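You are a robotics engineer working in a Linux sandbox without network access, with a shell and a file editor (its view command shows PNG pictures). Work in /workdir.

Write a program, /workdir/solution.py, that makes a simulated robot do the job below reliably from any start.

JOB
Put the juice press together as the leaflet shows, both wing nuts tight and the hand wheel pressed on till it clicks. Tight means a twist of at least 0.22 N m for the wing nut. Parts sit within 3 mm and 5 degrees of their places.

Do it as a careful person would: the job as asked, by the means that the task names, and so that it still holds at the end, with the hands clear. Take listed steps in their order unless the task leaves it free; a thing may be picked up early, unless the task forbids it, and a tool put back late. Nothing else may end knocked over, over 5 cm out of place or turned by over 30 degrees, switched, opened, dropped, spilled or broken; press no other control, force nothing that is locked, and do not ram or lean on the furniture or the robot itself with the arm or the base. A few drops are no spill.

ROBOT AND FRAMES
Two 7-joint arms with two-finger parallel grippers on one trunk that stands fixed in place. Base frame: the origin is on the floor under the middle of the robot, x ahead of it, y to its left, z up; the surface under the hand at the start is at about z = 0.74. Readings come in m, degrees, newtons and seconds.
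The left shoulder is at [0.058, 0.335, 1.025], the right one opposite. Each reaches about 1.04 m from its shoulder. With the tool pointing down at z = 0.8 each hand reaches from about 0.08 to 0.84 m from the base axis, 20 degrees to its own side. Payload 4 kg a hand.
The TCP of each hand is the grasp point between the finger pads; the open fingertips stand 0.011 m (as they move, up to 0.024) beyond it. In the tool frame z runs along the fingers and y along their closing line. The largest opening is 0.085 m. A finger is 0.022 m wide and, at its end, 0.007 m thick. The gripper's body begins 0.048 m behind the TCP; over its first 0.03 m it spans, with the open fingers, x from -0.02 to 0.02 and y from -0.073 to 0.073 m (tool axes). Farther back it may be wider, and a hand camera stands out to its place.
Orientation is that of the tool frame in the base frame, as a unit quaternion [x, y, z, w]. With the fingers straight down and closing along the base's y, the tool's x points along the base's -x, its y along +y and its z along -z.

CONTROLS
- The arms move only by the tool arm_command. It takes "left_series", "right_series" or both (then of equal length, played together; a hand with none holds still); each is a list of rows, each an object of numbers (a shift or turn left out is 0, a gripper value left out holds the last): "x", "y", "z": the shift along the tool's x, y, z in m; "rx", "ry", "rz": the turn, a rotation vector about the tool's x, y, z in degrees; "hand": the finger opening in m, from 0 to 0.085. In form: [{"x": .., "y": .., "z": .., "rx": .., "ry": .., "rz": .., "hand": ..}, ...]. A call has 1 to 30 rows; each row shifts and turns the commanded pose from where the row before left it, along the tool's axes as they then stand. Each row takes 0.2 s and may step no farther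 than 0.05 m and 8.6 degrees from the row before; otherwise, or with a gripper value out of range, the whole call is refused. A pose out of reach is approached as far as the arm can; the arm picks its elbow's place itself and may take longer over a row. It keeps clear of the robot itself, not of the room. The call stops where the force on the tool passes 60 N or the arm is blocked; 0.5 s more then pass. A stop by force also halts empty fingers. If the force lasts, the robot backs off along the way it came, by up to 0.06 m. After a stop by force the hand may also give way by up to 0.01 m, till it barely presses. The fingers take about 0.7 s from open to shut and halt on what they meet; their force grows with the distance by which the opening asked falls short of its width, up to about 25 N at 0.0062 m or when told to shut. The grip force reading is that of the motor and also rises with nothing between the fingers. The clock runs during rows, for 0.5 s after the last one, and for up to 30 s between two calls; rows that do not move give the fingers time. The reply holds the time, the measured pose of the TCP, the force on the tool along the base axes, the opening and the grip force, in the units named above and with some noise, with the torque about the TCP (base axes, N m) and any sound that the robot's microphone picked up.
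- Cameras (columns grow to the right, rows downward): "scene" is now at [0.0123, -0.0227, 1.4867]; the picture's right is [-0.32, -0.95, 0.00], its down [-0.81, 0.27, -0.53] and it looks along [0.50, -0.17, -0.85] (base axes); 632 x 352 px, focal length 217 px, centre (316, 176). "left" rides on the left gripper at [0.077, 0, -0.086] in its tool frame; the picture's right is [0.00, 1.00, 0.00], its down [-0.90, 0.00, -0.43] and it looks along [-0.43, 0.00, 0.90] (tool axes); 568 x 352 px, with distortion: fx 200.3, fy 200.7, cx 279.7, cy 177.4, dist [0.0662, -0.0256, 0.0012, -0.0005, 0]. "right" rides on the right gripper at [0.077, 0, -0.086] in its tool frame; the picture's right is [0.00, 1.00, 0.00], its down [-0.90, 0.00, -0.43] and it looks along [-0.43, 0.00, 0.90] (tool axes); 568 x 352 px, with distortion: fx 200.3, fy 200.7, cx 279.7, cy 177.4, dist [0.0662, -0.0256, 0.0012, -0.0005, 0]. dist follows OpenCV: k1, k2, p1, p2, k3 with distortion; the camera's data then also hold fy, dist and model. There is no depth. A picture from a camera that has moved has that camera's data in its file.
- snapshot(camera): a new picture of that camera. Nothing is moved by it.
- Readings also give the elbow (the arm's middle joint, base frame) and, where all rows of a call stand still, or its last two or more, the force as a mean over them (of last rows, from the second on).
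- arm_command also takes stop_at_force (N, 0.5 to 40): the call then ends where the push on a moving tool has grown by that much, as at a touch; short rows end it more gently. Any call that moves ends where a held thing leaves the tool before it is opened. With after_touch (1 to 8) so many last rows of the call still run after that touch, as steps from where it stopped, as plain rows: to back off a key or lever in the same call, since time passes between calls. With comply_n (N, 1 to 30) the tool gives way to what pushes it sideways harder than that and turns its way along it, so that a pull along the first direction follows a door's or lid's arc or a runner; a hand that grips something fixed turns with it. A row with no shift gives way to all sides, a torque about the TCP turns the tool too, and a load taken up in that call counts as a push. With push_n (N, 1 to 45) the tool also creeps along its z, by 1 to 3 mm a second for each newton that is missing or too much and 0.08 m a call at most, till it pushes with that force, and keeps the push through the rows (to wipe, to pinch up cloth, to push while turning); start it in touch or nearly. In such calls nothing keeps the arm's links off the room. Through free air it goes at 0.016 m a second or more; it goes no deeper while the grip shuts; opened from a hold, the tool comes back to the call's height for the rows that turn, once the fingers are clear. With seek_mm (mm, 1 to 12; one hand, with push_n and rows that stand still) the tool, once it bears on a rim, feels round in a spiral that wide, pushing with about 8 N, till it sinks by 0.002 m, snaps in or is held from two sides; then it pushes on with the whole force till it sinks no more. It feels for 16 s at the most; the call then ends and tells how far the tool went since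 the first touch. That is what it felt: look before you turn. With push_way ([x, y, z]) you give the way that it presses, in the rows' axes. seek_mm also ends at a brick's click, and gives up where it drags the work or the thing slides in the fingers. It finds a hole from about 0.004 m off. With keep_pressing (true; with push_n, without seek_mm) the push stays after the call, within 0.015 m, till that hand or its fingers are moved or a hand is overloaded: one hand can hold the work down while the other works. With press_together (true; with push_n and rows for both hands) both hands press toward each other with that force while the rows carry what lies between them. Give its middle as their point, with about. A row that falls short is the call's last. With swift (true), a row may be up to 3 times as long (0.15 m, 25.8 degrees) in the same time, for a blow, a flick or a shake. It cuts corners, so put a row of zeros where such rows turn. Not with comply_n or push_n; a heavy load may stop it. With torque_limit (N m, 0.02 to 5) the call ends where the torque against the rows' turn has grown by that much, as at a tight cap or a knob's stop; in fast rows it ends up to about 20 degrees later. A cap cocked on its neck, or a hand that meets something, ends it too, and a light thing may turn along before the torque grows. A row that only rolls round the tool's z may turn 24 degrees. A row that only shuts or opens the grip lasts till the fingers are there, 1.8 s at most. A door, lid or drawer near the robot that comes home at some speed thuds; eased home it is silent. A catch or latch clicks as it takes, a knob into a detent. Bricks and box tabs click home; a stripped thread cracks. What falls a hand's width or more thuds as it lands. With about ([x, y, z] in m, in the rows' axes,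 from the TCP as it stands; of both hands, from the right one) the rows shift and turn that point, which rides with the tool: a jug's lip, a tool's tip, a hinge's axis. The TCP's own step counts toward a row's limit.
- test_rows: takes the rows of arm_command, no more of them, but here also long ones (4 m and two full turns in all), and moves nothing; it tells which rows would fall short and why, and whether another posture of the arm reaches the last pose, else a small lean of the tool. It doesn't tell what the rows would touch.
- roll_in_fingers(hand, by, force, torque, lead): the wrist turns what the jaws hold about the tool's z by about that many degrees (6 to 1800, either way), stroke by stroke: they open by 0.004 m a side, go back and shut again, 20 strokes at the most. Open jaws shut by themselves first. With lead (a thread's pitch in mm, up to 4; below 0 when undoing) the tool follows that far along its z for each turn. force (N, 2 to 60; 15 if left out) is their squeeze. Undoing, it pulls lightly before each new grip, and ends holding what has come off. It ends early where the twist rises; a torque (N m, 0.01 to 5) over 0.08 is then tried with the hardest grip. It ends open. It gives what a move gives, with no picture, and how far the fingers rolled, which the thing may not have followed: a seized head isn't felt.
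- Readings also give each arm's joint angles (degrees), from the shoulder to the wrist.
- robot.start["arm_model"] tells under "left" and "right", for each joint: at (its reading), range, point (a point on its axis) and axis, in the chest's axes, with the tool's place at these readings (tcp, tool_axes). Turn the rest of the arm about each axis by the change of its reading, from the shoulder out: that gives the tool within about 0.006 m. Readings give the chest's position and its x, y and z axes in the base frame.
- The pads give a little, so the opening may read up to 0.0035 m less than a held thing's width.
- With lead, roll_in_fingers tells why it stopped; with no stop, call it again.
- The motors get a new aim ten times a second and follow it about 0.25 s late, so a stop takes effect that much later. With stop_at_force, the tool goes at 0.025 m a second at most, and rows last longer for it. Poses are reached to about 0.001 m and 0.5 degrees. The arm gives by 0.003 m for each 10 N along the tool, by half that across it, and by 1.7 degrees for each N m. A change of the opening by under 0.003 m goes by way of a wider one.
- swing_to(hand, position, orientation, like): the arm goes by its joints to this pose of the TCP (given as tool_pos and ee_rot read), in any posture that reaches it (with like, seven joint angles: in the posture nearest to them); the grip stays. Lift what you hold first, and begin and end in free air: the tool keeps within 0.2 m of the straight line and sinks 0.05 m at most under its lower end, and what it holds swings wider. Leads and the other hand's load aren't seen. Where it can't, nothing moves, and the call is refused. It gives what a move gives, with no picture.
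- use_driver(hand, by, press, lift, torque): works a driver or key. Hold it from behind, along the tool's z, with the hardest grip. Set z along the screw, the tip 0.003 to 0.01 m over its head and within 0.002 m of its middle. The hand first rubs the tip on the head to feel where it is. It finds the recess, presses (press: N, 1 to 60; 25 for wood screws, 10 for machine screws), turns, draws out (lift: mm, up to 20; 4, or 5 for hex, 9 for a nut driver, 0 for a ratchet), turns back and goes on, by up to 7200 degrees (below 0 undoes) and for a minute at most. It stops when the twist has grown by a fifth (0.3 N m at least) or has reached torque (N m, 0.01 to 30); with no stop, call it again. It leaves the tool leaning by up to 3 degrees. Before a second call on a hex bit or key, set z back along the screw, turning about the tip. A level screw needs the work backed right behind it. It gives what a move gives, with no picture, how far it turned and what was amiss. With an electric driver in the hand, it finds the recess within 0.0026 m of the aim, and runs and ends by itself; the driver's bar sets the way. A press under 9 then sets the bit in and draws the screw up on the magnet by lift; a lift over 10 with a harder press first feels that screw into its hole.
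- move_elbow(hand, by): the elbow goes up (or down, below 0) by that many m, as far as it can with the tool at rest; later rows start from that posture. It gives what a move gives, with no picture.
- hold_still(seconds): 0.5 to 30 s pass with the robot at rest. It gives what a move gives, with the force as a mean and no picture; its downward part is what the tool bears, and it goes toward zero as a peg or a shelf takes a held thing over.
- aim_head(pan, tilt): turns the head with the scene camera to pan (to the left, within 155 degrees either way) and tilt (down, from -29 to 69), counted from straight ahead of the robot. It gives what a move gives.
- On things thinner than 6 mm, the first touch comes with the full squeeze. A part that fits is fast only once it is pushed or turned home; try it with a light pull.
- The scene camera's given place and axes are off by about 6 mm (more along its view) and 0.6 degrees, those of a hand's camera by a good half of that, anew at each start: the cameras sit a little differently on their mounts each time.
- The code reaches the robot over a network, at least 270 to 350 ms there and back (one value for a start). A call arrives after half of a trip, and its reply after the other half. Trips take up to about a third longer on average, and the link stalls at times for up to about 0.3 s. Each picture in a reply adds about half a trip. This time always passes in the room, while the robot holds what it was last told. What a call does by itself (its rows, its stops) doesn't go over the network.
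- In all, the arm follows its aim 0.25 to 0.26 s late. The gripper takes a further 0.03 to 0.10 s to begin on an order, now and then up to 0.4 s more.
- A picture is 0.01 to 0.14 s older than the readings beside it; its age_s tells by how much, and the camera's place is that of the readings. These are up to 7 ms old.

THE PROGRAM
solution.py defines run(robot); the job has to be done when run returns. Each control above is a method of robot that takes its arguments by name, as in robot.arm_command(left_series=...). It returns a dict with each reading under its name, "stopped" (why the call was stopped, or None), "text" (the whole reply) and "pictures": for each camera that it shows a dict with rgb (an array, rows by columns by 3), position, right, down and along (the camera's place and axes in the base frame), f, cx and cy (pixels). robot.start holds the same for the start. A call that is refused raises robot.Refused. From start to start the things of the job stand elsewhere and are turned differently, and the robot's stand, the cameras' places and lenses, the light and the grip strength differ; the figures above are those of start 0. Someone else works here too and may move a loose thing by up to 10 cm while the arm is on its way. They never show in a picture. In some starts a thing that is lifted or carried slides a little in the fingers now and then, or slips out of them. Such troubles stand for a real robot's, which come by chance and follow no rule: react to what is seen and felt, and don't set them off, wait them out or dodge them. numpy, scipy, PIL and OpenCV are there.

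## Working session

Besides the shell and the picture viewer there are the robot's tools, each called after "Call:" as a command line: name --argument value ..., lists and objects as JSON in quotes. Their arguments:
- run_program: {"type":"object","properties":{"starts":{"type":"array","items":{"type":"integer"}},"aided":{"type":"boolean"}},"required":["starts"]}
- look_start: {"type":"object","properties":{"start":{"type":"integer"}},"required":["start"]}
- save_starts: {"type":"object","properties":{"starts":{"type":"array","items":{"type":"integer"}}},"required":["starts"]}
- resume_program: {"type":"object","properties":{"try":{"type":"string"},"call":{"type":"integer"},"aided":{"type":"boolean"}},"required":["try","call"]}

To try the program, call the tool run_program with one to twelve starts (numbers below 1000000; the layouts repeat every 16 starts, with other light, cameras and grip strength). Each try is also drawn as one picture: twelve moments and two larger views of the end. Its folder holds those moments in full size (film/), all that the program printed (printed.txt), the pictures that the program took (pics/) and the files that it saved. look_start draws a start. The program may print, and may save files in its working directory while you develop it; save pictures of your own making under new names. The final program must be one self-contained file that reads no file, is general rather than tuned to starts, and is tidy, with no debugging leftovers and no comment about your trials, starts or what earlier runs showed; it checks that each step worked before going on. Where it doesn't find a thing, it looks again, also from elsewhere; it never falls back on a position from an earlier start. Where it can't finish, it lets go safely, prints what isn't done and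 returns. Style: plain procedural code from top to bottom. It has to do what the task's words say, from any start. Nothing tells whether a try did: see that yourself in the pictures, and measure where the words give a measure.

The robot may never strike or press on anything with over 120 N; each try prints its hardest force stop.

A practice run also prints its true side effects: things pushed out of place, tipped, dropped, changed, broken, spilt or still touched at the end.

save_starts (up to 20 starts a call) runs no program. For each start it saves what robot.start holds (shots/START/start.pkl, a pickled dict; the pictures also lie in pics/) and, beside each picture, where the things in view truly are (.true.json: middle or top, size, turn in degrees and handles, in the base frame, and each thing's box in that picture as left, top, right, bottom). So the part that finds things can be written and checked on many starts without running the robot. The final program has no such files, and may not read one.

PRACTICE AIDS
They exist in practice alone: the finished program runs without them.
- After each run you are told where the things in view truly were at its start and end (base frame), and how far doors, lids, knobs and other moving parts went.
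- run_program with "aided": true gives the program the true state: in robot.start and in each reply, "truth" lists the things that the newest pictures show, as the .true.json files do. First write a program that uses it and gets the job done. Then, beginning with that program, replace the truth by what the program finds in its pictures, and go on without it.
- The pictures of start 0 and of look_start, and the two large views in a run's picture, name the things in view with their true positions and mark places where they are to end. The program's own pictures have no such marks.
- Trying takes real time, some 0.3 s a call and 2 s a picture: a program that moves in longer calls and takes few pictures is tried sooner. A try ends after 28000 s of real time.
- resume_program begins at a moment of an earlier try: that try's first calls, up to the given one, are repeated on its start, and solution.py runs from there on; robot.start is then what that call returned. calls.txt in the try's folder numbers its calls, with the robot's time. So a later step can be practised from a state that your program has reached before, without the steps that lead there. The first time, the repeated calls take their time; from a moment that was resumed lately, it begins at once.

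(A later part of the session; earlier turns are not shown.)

View /workdir/pics/a.png

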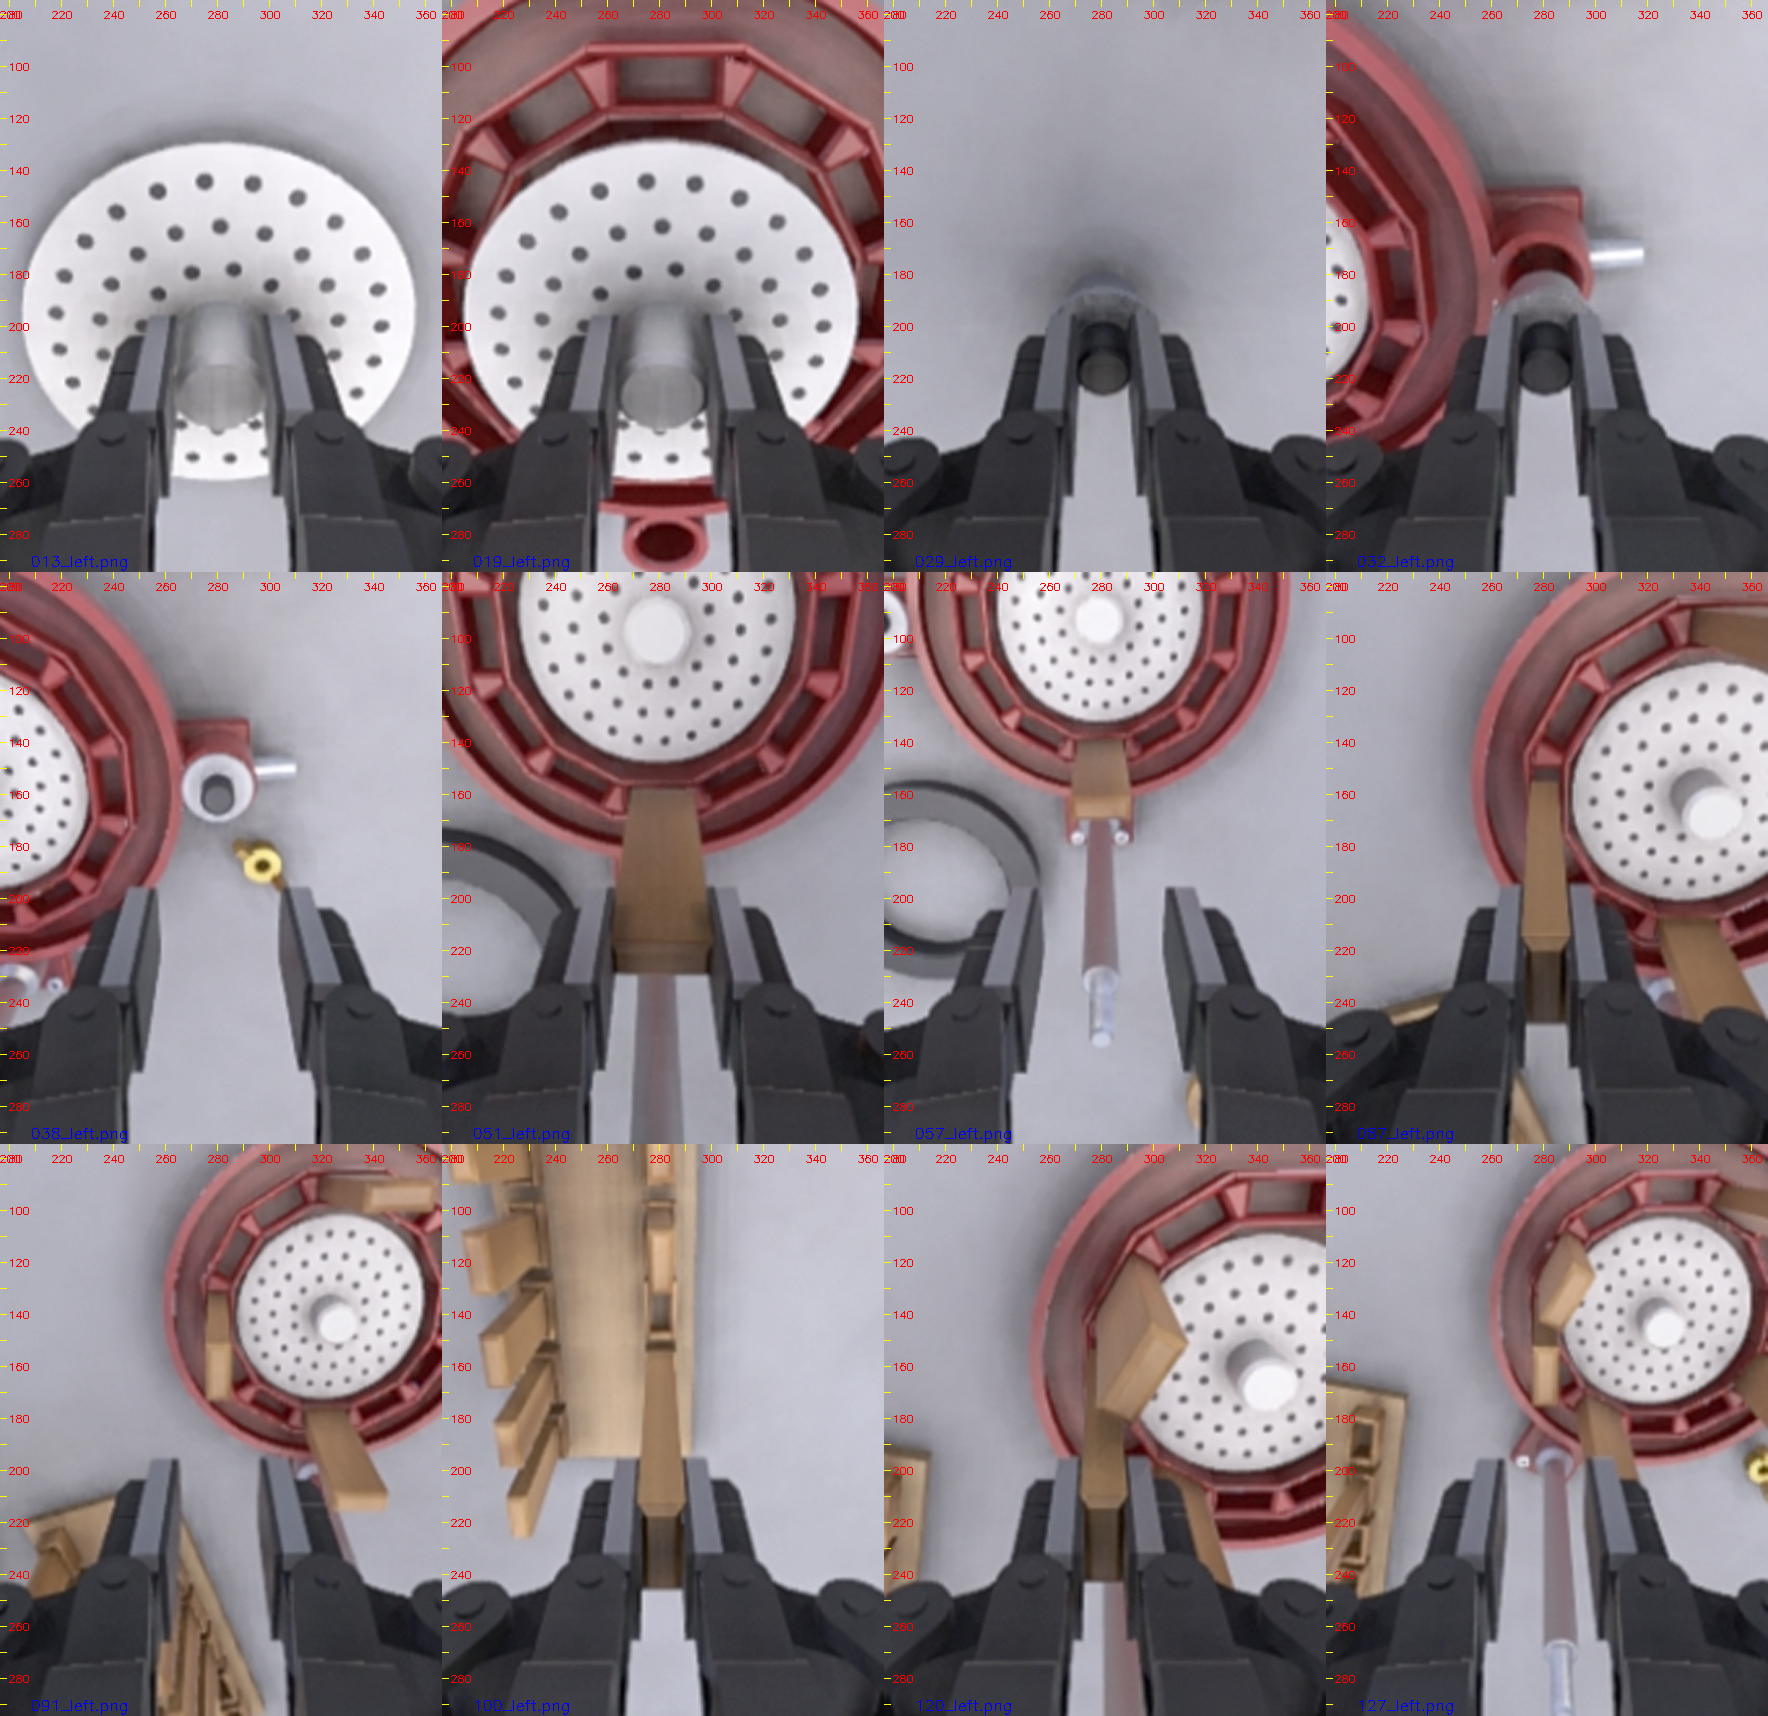

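```bash
cd /workdir; ls; ls dev runs; cat dev/ylib.py; cat dev/util.py
```

```text
dev
pics
runs
shots
solution.py
start0
dev:
crop.py
m1.py
m2.py
m3.py
mont.py
util.py
xlib.py
ylib.py

runs:
002_start5
003_start5
004_start1
005_start1
006_start1
007_start1
008_start1
import numpy as np, cv2, pickle, time
from scipy.spatial.transform import Rotation as Rot
np.set_printoptions(precision=4,suppress=True,linewidth=170)
S={}
SH={'left':np.array([0.058,0.335,1.025]),'right':np.array([0.058,-0.335,1.025])}
def wrap(a): return (a+180)%360-180
def note(r,h=None,tag=''):
    S['r']=r
    if h:
        known=('stopped in row','time','left_','right_','chest','head pan','left joints','right joints')
        extra=[l for l in r['text'].split('\n') if not l.startswith(known)]
        p,y,l=state(h)
        print(f"{tag:10s} t{r['time']:.1f} {h[0]} p{p*1000} y{y:.2f} l{l:.2f} side{np.degrees(np.arcsin(pose(h)[1][2,1])):.2f} F{r[h+'_wrist_force']} T{r[h+'_wrist_torque']} w{r[h+'_gripper_width']} g{r[h+'_finger_force']} q{np.round(r[h+'_joint angles']).astype(int)}",(r['stopped'] or '').split('; the commanded')[0].replace('the force on the tool changed by as much as was asked','TOUCH'),extra or '')
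    return r
def pose(h):
    r=S['r']; return np.array(r[h+'_tool_pos'],float), Rot.from_quat(r[h+'_ee_rot']).as_matrix()
def tool(yaw,lean=0): return Rot.from_euler('ZY',[yaw,180-lean],degrees=True).as_matrix()
def heading(h,p): return np.degrees(np.arctan2(p[1]-SH[h][1],p[0]-SH[h][0]))
def unwrapped(h,p,yaw,lean):
    hd=heading(h,p-0.309*tool(yaw,lean)[:,2]); return hd+180+wrap(yaw-hd-180)
def state(h):
    p,R=pose(h); yaw=np.degrees(np.arctan2(-R[0,1],R[1,1]))
    lean=np.degrees(np.arctan2(-R[2,0],-R[2,2]))
    return p,unwrapped(h,p,yaw,lean),lean
def rows_for(p0,R0,poses):
    rows=[]
    for p,R in poses:
        d=R0.T@(p-p0); rv=Rot.from_matrix(R0.T@R).as_rotvec(degrees=True)
        rows.append(dict(zip(('x','y','z','rx','ry','rz'),map(float,np.r_[d,rv])))); p0,R0=p,R
    return rows
def blend(h,p,R,k=0.35):
    pm,Rm=pose(h)
    S[h]=(p+k*(pm-p),R@Rot.from_rotvec(k*Rot.from_matrix(R.T@Rm).as_rotvec()).as_matrix())
def shift(h,d,n=1,tag='shift',**kw):
    d=pose(h)[1].T@np.array(d,float)/n
    return cmd(h,[dict(x=float(d[0]),y=float(d[1]),z=float(d[2]))]*n,tag,**kw)
def settle(h,p): return shift(h,np.array(p)-pose(h)[0],tag='settle')
def go(h,*ways,hand=None,step=0.04,tag='go',still=0,**kw):
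    p0,R0=S.get(h) or pose(h); cur=state(h); poses=[]
    for w in ways:
        p=np.array(w[0],float); lean=w[2] if len(w)>2 else cur[2]; yaw=unwrapped(h,p,w[1],lean) if len(w)>1 else cur[1]
        n=max(1,int(np.ceil(max(np.linalg.norm(p-cur[0])/step,np.hypot(yaw-cur[1],lean-cur[2])/7.8))))
        for t in np.arange(1,n+1)/n: poses.append((cur[0]+t*(p-cur[0]),tool(cur[1]+t*(yaw-cur[1]),cur[2]+t*(lean-cur[2]))))
        cur=(p,yaw,lean)
    rows=rows_for(p0,R0,poses)+[{'x':0.0} for _ in range(still)]
    if hand is not None: rows[0]['hand']=hand
    for i in range(0,len(rows),30):
        r=note(S['robot'].arm_command(**{h+'_series':rows[i:i+30]},**kw),h,tag)
        if r['stopped']: break
    blend(h,*poses[-1],1 if r['stopped'] else 0.35)
    return r
def cmd(h,rows,tag='cmd',**kw): S[h]=None; return note(S['robot'].arm_command(**{h+'_series':rows},**kw),h,tag)
def grip(h,w): return cmd(h,[{'hand':w}],'grip')
def snap(c,names=()):
    r=S['robot'].snapshot(camera=c)
    for t in r.get('truth',[]):
        if any(n in t['name'] for n in names): print('   truth',t['name'],t['centre'],t['yaw'],t['tilt'],t['foot_top_z'])
    return r
def begin(robot): S['robot']=robot; note(robot.start)
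def posture(h,p,yaw,lean):
    R=tool(yaw,lean); w=np.array(p)-0.309*R[:,2]-SH[h]; a,b=0.4208,0.3143
    d=min(np.linalg.norm(w),0.734); hd=np.arctan2(w[1],w[0])
    j4=np.arccos((d*d-a*a-b*b)/(2*a*b)); j2=np.arctan2(np.hypot(w[0],w[1]),w[2])-np.arctan2(b*np.sin(j4),a+b*np.cos(j4))
    F=Rot.from_euler('ZY',[hd,j2+j4]).as_matrix()
    j5,j6,j7=Rot.from_matrix(F.T@R).as_euler('ZYZ',degrees=True)
    hd,j2,j4=np.degrees([hd,j2,j4]); j7=wrap(j7+180)
    return [hd,j2,0,j4,-j5,j6,-j7] if h=='right' else [-hd,j2,0,j4,j5,j6,j7]
def swing(h,p,yaw,lean=0):
    q=posture(h,p,yaw,lean); S[h]=None
    return note(S['robot'].swing_to(hand=h,position=[float(v) for v in p],orientation=[float(v) for v in Rot.from_matrix(tool(yaw,lean)).as_quat()],like=[float(v) for v in q]),h,'swing')
import numpy as np, cv2, json, pickle
def load(png):
    p=json.load(open(png[:-4]+'.json'))
    for k in ('position','right','down','along'): p[k]=np.array(p[k],float)
    p['rgb']=cv2.imread(png)[:,:,::-1].copy()
    return p
def KD(p):
    return np.array([[p['f'],0,p['cx']],[0,p.get('fy',p['f']),p['cy']],[0,0,1.]]), np.array(p.get('dist',[0,0,0,0,0]),float)
def ray(p,uv):
    K,D=KD(p)
    n=cv2.undistortPoints(np.array(uv,float).reshape(-1,1,2),K,D).reshape(-1,2)
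    return n[:,:1]*p['right']+n[:,1:]*p['down']+p['along']
def onplane(p,uv,z):
    d=ray(p,uv); t=(z-p['position'][2])/d[:,2]
    return p['position']+d*t[:,None]
def proj(p,P):
    K,D=KD(p)
    P=np.array(P,float).reshape(-1,3)-p['position']
    c=np.c_[P@p['right'],P@p['down'],P@p['along']]
    x=c[:,0]/c[:,2];y=c[:,1]/c[:,2];r2=x*x+y*y
    k=1+D[0]*r2+D[1]*r2*r2+D[4]*r2**3
    xd=x*k+2*D[2]*x*y+D[3]*(r2+2*x*x); yd=y*k+D[2]*(r2+2*y*y)+2*D[3]*x*y
    return np.c_[K[0,0]*xd+K[0,2],K[1,1]*yd+K[1,2]]
def tri(ps,uvs):
    A=np.zeros((3,3));b=np.zeros(3)
    for p,uv in zip(ps,uvs):
        d=ray(p,[uv])[0];d/=np.linalg.norm(d);M=np.eye(3)-np.outer(d,d);A+=M;b+=M@p['position']
    return np.linalg.solve(A,b)
```

```bash
cd /workdir; cat dev/m1.py; cat dev/m2.py; cat dev/mont.py; cat dev/crop.py; sed -n '/^def run/,$p' solution.py; cat shots/0/pics/000_scene.true.json | head -60; cat shots/0/pics/000_left.json
```

```text
import sys;sys.path.insert(0,'dev')
from util import *
from scipy.optimize import least_squares
from scipy.spatial.transform import Rotation as Rot
np.set_printoptions(precision=4,suppress=True,linewidth=150)
P='runs/004_start1/pics/'
im={n:load(P+f'{n:03d}_right.png') for n in (6,11,16,21,26,31,36,42,47,52)}
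def m(x,y,col,row): return ((x-col*909)/1.6-0.2,(y-row*563)/1.6-0.2)
obs={
'tipL':{6:(131,149.3),36:(136.7,246.5),16:m(506,605,0,1),31:m(1425,1336,1,2)},
'tipR':{6:(451.3,148.3),36:(444.2,244.5),11:m(1312,19,1,0),26:m(388,1309,0,2)},
'shL':{6:(155,153.6),36:(157,224.5),16:m(496,644,0,1)},
'shR':{6:(423.7,152.6),36:(421.5,222)},
'scLf':{6:(205,155.8),36:(199.5,149.5),31:m(1404,1266,1,2)},
'scLn':{6:(205.2,173.2),47:(35,94.3),31:m(1369,1266,1,2)},
'scRf':{6:(364.3,155.3),36:(369,148.4),47:(249.5,72.5),26:m(405,1252,0,2)},
'scRn':{6:(364.4,172.8),47:(249.5,96.2),26:m(439,1252,0,2),52:m(1246,591,1,1)},
'sock':{6:(284.8,234.7),36:(284.3,222.7),47:(129.5,171),42:m(1378,188,1,0),11:m(1451,282,1,0),16:m(360,853,0,1),21:m(1353,750,1,1)},
'nut':{6:(251.2,244),36:(254.2,223.3),47:(100.2,190.2),42:m(1474,144,1,0),11:m(1465,335,1,0),16:m(344,799,0,1),21:m(1416,718,1,1),26:m(549,1441,0,2),31:m(1244,1351,0,2)[::1]},
'div1':{6:(296.3,120),36:(298,120),47:(140.5,11)},
'div2':{6:(296.7,205),36:(295,202),47:(142.5,129.5)},
}
obs['nut'][31]=m(1244,1351,1,2)
def fix(p,c):
    q=dict(p);M=np.c_[p['right'],p['down'],p['along']]
    q['position']=p['position']+M@c[:3]/1000
    M=M@Rot.from_rotvec(c[3:],degrees=True).as_matrix()
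    q['right'],q['down'],q['along']=M.T
    return q
def res(x):
    f={n:fix(p,x[:6]) for n,p in im.items()}
    r=[]
    for i,(k,o) in enumerate(obs.items()):
        for n,uv in o.items(): r+=list(proj(f[n],x[6+3*i:9+3*i])[0]-uv)
    return np.array(r)
if __name__=='__main__':
    x0=np.r_[np.zeros(6),np.concatenate([tri([im[n] for n in o],list(o.values())) for o in obs.values()])]
    print(np.std(res(x0)))
    s=least_squares(res,x0,x_scale=np.r_[np.ones(6),np.ones(len(x0)-6)*1e-3],loss='soft_l1',f_scale=0.4)
    print(s.x[:6],np.std(s.fun)); print(s.fun.round(1))
    print(np.sqrt(np.diag(np.linalg.inv(s.jac.T@s.jac)))[:6]*0.3)
    for i,k in enumerate(obs): print(k,s.x[6+3*i:9+3*i])
import sys;sys.path.insert(0,'dev')
from m1 import *
c=np.array([-2.2313,-2.4514,-0.1059,-0.3337,0.1181,0.0643])
def L(n): return fix(load(P+f'{n:03d}_right.png'),c)
def rect(p,o,ax,ay,w,h,res):
    u,v=np.meshgrid((np.arange(w)-w/2)*res,(np.arange(h)-h/2)*res)
    pts=np.array(o)+u[...,None]*np.array(ax)+v[...,None]*np.array(ay)
    uv=proj(p,pts).astype(np.float32).reshape(h,w,2)
    return cv2.remap(p['rgb'],uv[...,0],uv[...,1],cv2.INTER_CUBIC)
def grid(i,res,step=0.01):
    i=(255*(i/255.)**0.75).astype(np.uint8)[:,:,::-1].copy();h,w=i.shape[:2]
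    for k in range(-30,31):
        X=int(round(w/2+k*step/res));Y=int(round(h/2+k*step/res))
        for j in range(-30,31):
            cv2.circle(i,(X,int(round(h/2+j*step/res))),1,(0,255,0),-1)
        cv2.putText(i,str(int(k*step*1000)),(X-8,12),0,0.35,(255,0,0),1);cv2.putText(i,str(int(k*step*1000)),(0,Y+4),0,0.35,(255,0,0),1)
    return i
if __name__=='__main__':
    for z in (0.776,0.778,0.780,0.782,0.784,0.786):
        a=np.array([rect(L(n),[0.5207,-0.1085,z],[0,-1,0],[-1,0,0],500,500,0.0004) for n in (6,11,16,21,26,31,36,47)]).astype(float)[...,0]
        r=np.hypot(*np.meshgrid(np.arange(500)-250,np.arange(500)-250))*0.4
        hp=np.array([x-cv2.GaussianBlur(x,(0,0),8) for x in a])
        print(z,[round(float(hp.mean(0)[(r>lo)&(r<hi)].std()),2) for lo,hi in((50,58),(58,64),(64,72),(78,92))])
    a=np.mean([rect(L(n),[0.5207,-0.1085,0.782],[0,-1,0],[-1,0,0],1400,1400,0.00018) for n in (6,11,16,36,47)],0)
    cv2.imwrite('pics/a.png',grid(a,0.00018))
import sys,cv2,numpy as np,glob
# usage: mont.py out scale cols rot files...
out,sc,cols,rot=sys.argv[1],float(sys.argv[2]),int(sys.argv[3]),int(sys.argv[4])
ims=[]
for f in sys.argv[5:]:
    i=cv2.imread(f)
    if rot: i=i[::-1,::-1].copy()
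    i=cv2.resize(i,None,fx=sc,fy=sc,interpolation=cv2.INTER_CUBIC if sc>=1 else cv2.INTER_AREA)
    cv2.putText(i,f.split('/')[-1],(4,14),0,0.5,(0,255,255),1)
    ims.append(i)
h=max(i.shape[0] for i in ims);w=max(i.shape[1] for i in ims)
ims=[cv2.copyMakeBorder(i,0,h-i.shape[0],0,w-i.shape[1],0) for i in ims]
while len(ims)%cols: ims.append(ims[0]*0)
cv2.imwrite(out,np.vstack([np.hstack(ims[i:i+cols]) for i in range(0,len(ims),cols)]))
import sys,cv2,numpy as np
# crop.py out scale cols  file:cx:cy:w:h ...
out,sc,cols=sys.argv[1],float(sys.argv[2]),int(sys.argv[3])
ims=[]
for a in sys.argv[4:]:
    f,cx,cy,w,h=a.split(':');cx,cy,w,h=map(int,(cx,cy,w,h))
    i=cv2.imread(f); i=cv2.copyMakeBorder(i,200,200,200,200,0)
    x0,y0=cx-w//2,cy-h//2
    i=i[y0+200:y0+200+h,x0+200:x0+200+w]
    i=(255*(i/255.)**0.75).astype(np.uint8)
    i=cv2.resize(i,None,fx=sc,fy=sc,interpolation=cv2.INTER_CUBIC)
    for x in range(-(-x0//10)*10,x0+w,10):
        X=int((x-x0+.5)*sc); cv2.line(i,(X,0),(X,6),(0,255,255))
        if x%20==0: cv2.putText(i,str(x),(X-10,18),0,0.35,(0,0,255),1)
    for y in range(-(-y0//10)*10,y0+h,10):
        Y=int((y-y0+.5)*sc); cv2.line(i,(0,Y),(6,Y),(0,255,255))
        if y%20==0: cv2.putText(i,str(y),(8,Y+4),0,0.35,(0,0,255),1)
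    cv2.putText(i,f.split('/')[-1],(30,i.shape[0]-6),0,0.5,(255,0,0),1)
    ims.append(i)
h=max(i.shape[0] for i in ims);w=max(i.shape[1] for i in ims)
ims=[cv2.copyMakeBorder(i,0,h-i.shape[0],0,w-i.shape[1],0) for i in ims]
while len(ims)%cols: ims.append(ims[0]*0)
cv2.imwrite(out,np.vstack([np.hstack(ims[i:i+cols]) for i in range(0,len(ims),cols)]))
def run(robot):
    begin(robot)
    h='right'
    for i in range(3):
        r=note(robot.roll_in_fingers(hand=h,by=1440,force=15,torque=0.3,lead=1.25),h,'roll'); snap(h)
        print(r['text'])
        if 'twist' in r['text']: break
    S[h]=None
    p=pose(h)[0]
    go(h,(p+Z*0.05,),hand=0.06); snap(h)
    W=np.array([0.3909,-0.4984,0]); y=187.5
    go(h,(W+Z*1.0,y,0),(W+Z*0.81,y,0),hand=0.065); settle(h,W+Z*0.80); snap(h)
    shift(h,-Z*0.031,stop_at_force=5)
    grip(h,0.0); snap(h)
    r=go(h,(W+Z*1.03,y,0),(B+Z*1.03,y,0),(B+Z*1.0,y,0))
    settle(h,B+Z*0.992); snap(h)
    r=shift(h,-Z*0.035,stop_at_force=5); snap(h)
    r=cmd(h,[{'x':0.0}]*3,'seek',push_n=25,seek_mm=3); snap(h)
    r=shift(h,Z*0.004,stop_at_force=4)
    grip(h,0.07)
    shift(h,Z*0.04); snap(h)
{"time_s": 0.0, "things": [{"name": "drain plate", "centre": [0.311, 0.102, 0.755], "size": [0.101, 0.101, 0.03], "yaw": 132.0, "tilt": 0, "foot_top_z": [0.74, 0.77], "box": [238, 215, 267, 244]}, {"name": "juice strainer", "centre": [0.473, 0.278, 0.757], "size": [0.03, 0.03, 0.034], "yaw": 44.0, "tilt": 0, "foot_top_z": [0.74, 0.774], "box": [192, 197, 201, 206]}, {"name": "oak stave", "centre": [0.464, 0.09, 0.802], "size": [0.024, 0.01, 0.1], "yaw": -62.0, "tilt": 0, "foot_top_z": [0.752, 0.852], "box": [238, 174, 251, 191]}, {"name": "oak stave", "centre": [0.482, 0.055, 0.802], "size": [0.024, 0.01, 0.1], "yaw": -62.0, "tilt": 0, "foot_top_z": [0.752, 0.852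], "box": [247, 167, 259, 184]}, {"name": "oak stave", "centre": [0.501, 0.019, 0.802], "size": [0.024, 0.01, 0.1], "yaw": -62.0, "tilt": 0, "foot_top_z": [0.752, 0.852], "box": [256, 161, 267, 178]}, {"name": "oak stave", "centre": [0.52, -0.016, 0.802], "size": [0.024, 0.01, 0.1], "yaw": -62.0, "tilt": 0, "foot_top_z": [0.752, 0.852], "box": [265, 154, 275, 172]}, {"name": "oak stave", "centre": [0.539, -0.051, 0.802], "size": [0.024, 0.01, 0.1], "yaw": -62.0, "tilt": 0, "foot_top_z": [0.752, 0.852], "box": [274, 148, 283, 166]}, {"name": "oak stave", "centre": [0.558, -0.087, 0.802], "size": [0.024, 0.01, 0.1], "yaw": -62.0, "tilt": 0, "foot_top_z": [0.752, 0.852], "box": [282, 142, 290, 160]}, {"name": "oak stave", "centre": [0.525, 0.123, 0.802], "size": [0.024, 0.01, 0.1], "yaw": -62.0, "tilt": 0, "foot_top_z": [0.752, 0.852], "box": [226, 162, 240, 180]}, {"name": "oak stave", "centre": [0.544, 0.088, 0.802], "size": [0.024, 0.01, 0.1], "yaw": -62.0, "tilt": 0, "foot_top_z": [0.752, 0.852], "box": [236, 156, 248, 173]}, {"name": "oak stave", "centre": [0.563, 0.052, 0.802], "size": [0.024, 0.01, 0.1], "yaw": -62.0, "tilt": 0, "foot_top_z": [0.752, 0.852], "box": [245, 150, 256, 168]}, {"name": "oak stave", "centre": [0.582, 0.017, 0.802], "size": [0.024, 0.01, 0.1], "yaw": -62.0, "tilt": 0, "foot_top_z": [0.752, 0.852], "box": [253, 144, 264, 162]}, {"name": "oak stave", "centre": [0.601, -0.018, 0.802], "size": [0.024, 0.01, 0.1], "yaw": -62.0, "tilt": 0, "foot_top_z": [0.752, 0.852], "box": [262, 138, 271, 156]}, {"name": "oak stave", "centre": [0.619, -0.054, 0.802], "size": [0.024, 0.01, 0.1], "yaw": -62.0, "tilt": 0, "foot_top_z": [0.752, 0.852], "box": [270, 133, 279, 151]}, {"name": "basket hoop", "centre": [0.311, -0.398, 0.749], "size": [0.146, 0.146, 0.018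], "yaw": 9.0, "tilt": 0, "foot_top_z": [0.74, 0.758], "box": [362, 173, 401, 208]}, {"name": "press head", "centre": [0.536, -0.463, 0.798], "size": [0.256, 0.099, 0.116], "yaw": 61.0, "tilt": 0, "foot_top_z": [0.74, 0.856], "box": [344, 124, 407, 153]}]}{"position": [0.3456, 0.1816, 1.1943], "right": [-0.0, 1.0, -0.0024], "down": [0.9025, 0.001, 0.4307], "along": [0.4307, -0.002, -0.9025], "f": 200.3, "cx": 279.7, "cy": 177.4, "fy": 200.7, "dist": [0.0662, -0.0256, 0.0012, -0.0005, 0], "model": "radial", "age_s": 0.047}
```

```bash
cd /workdir; python dev/mont.py pics/a.png 0.8 4 0 $(for i in 0 1 2 3 4 5 6 7 8 9 10 11 12 13 14 15; do echo shots/$i/pics/000_scene.png; done); python dev/mont.py pics/b.png 0.85 4 1 $(for i in 0 1 2 3 4 5 6 7 ; do echo shots/$i/pics/000_left.png shots/$i/pics/000_right.png; done); ls runs/004_start1/pics | grep png | tr '\n' ' '
```

```text
000_left.png 000_right.png 000_scene.png 006_right.png 011_right.png 016_right.png 021_right.png 026_right.png 031_right.png 036_right.png 042_right.png 047_right.png 052_right.png 058_right.png 063_right.png 068_right.png 073_right.png 079_right.png 083_right.png 088_right.png 095_right.png 099_right.png 105_right.png 110_left.png 114_left.png 119_left.png 124_left.png 128_left.png 133_left.png 139_left.png 144_left.png 148_left.png 
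```

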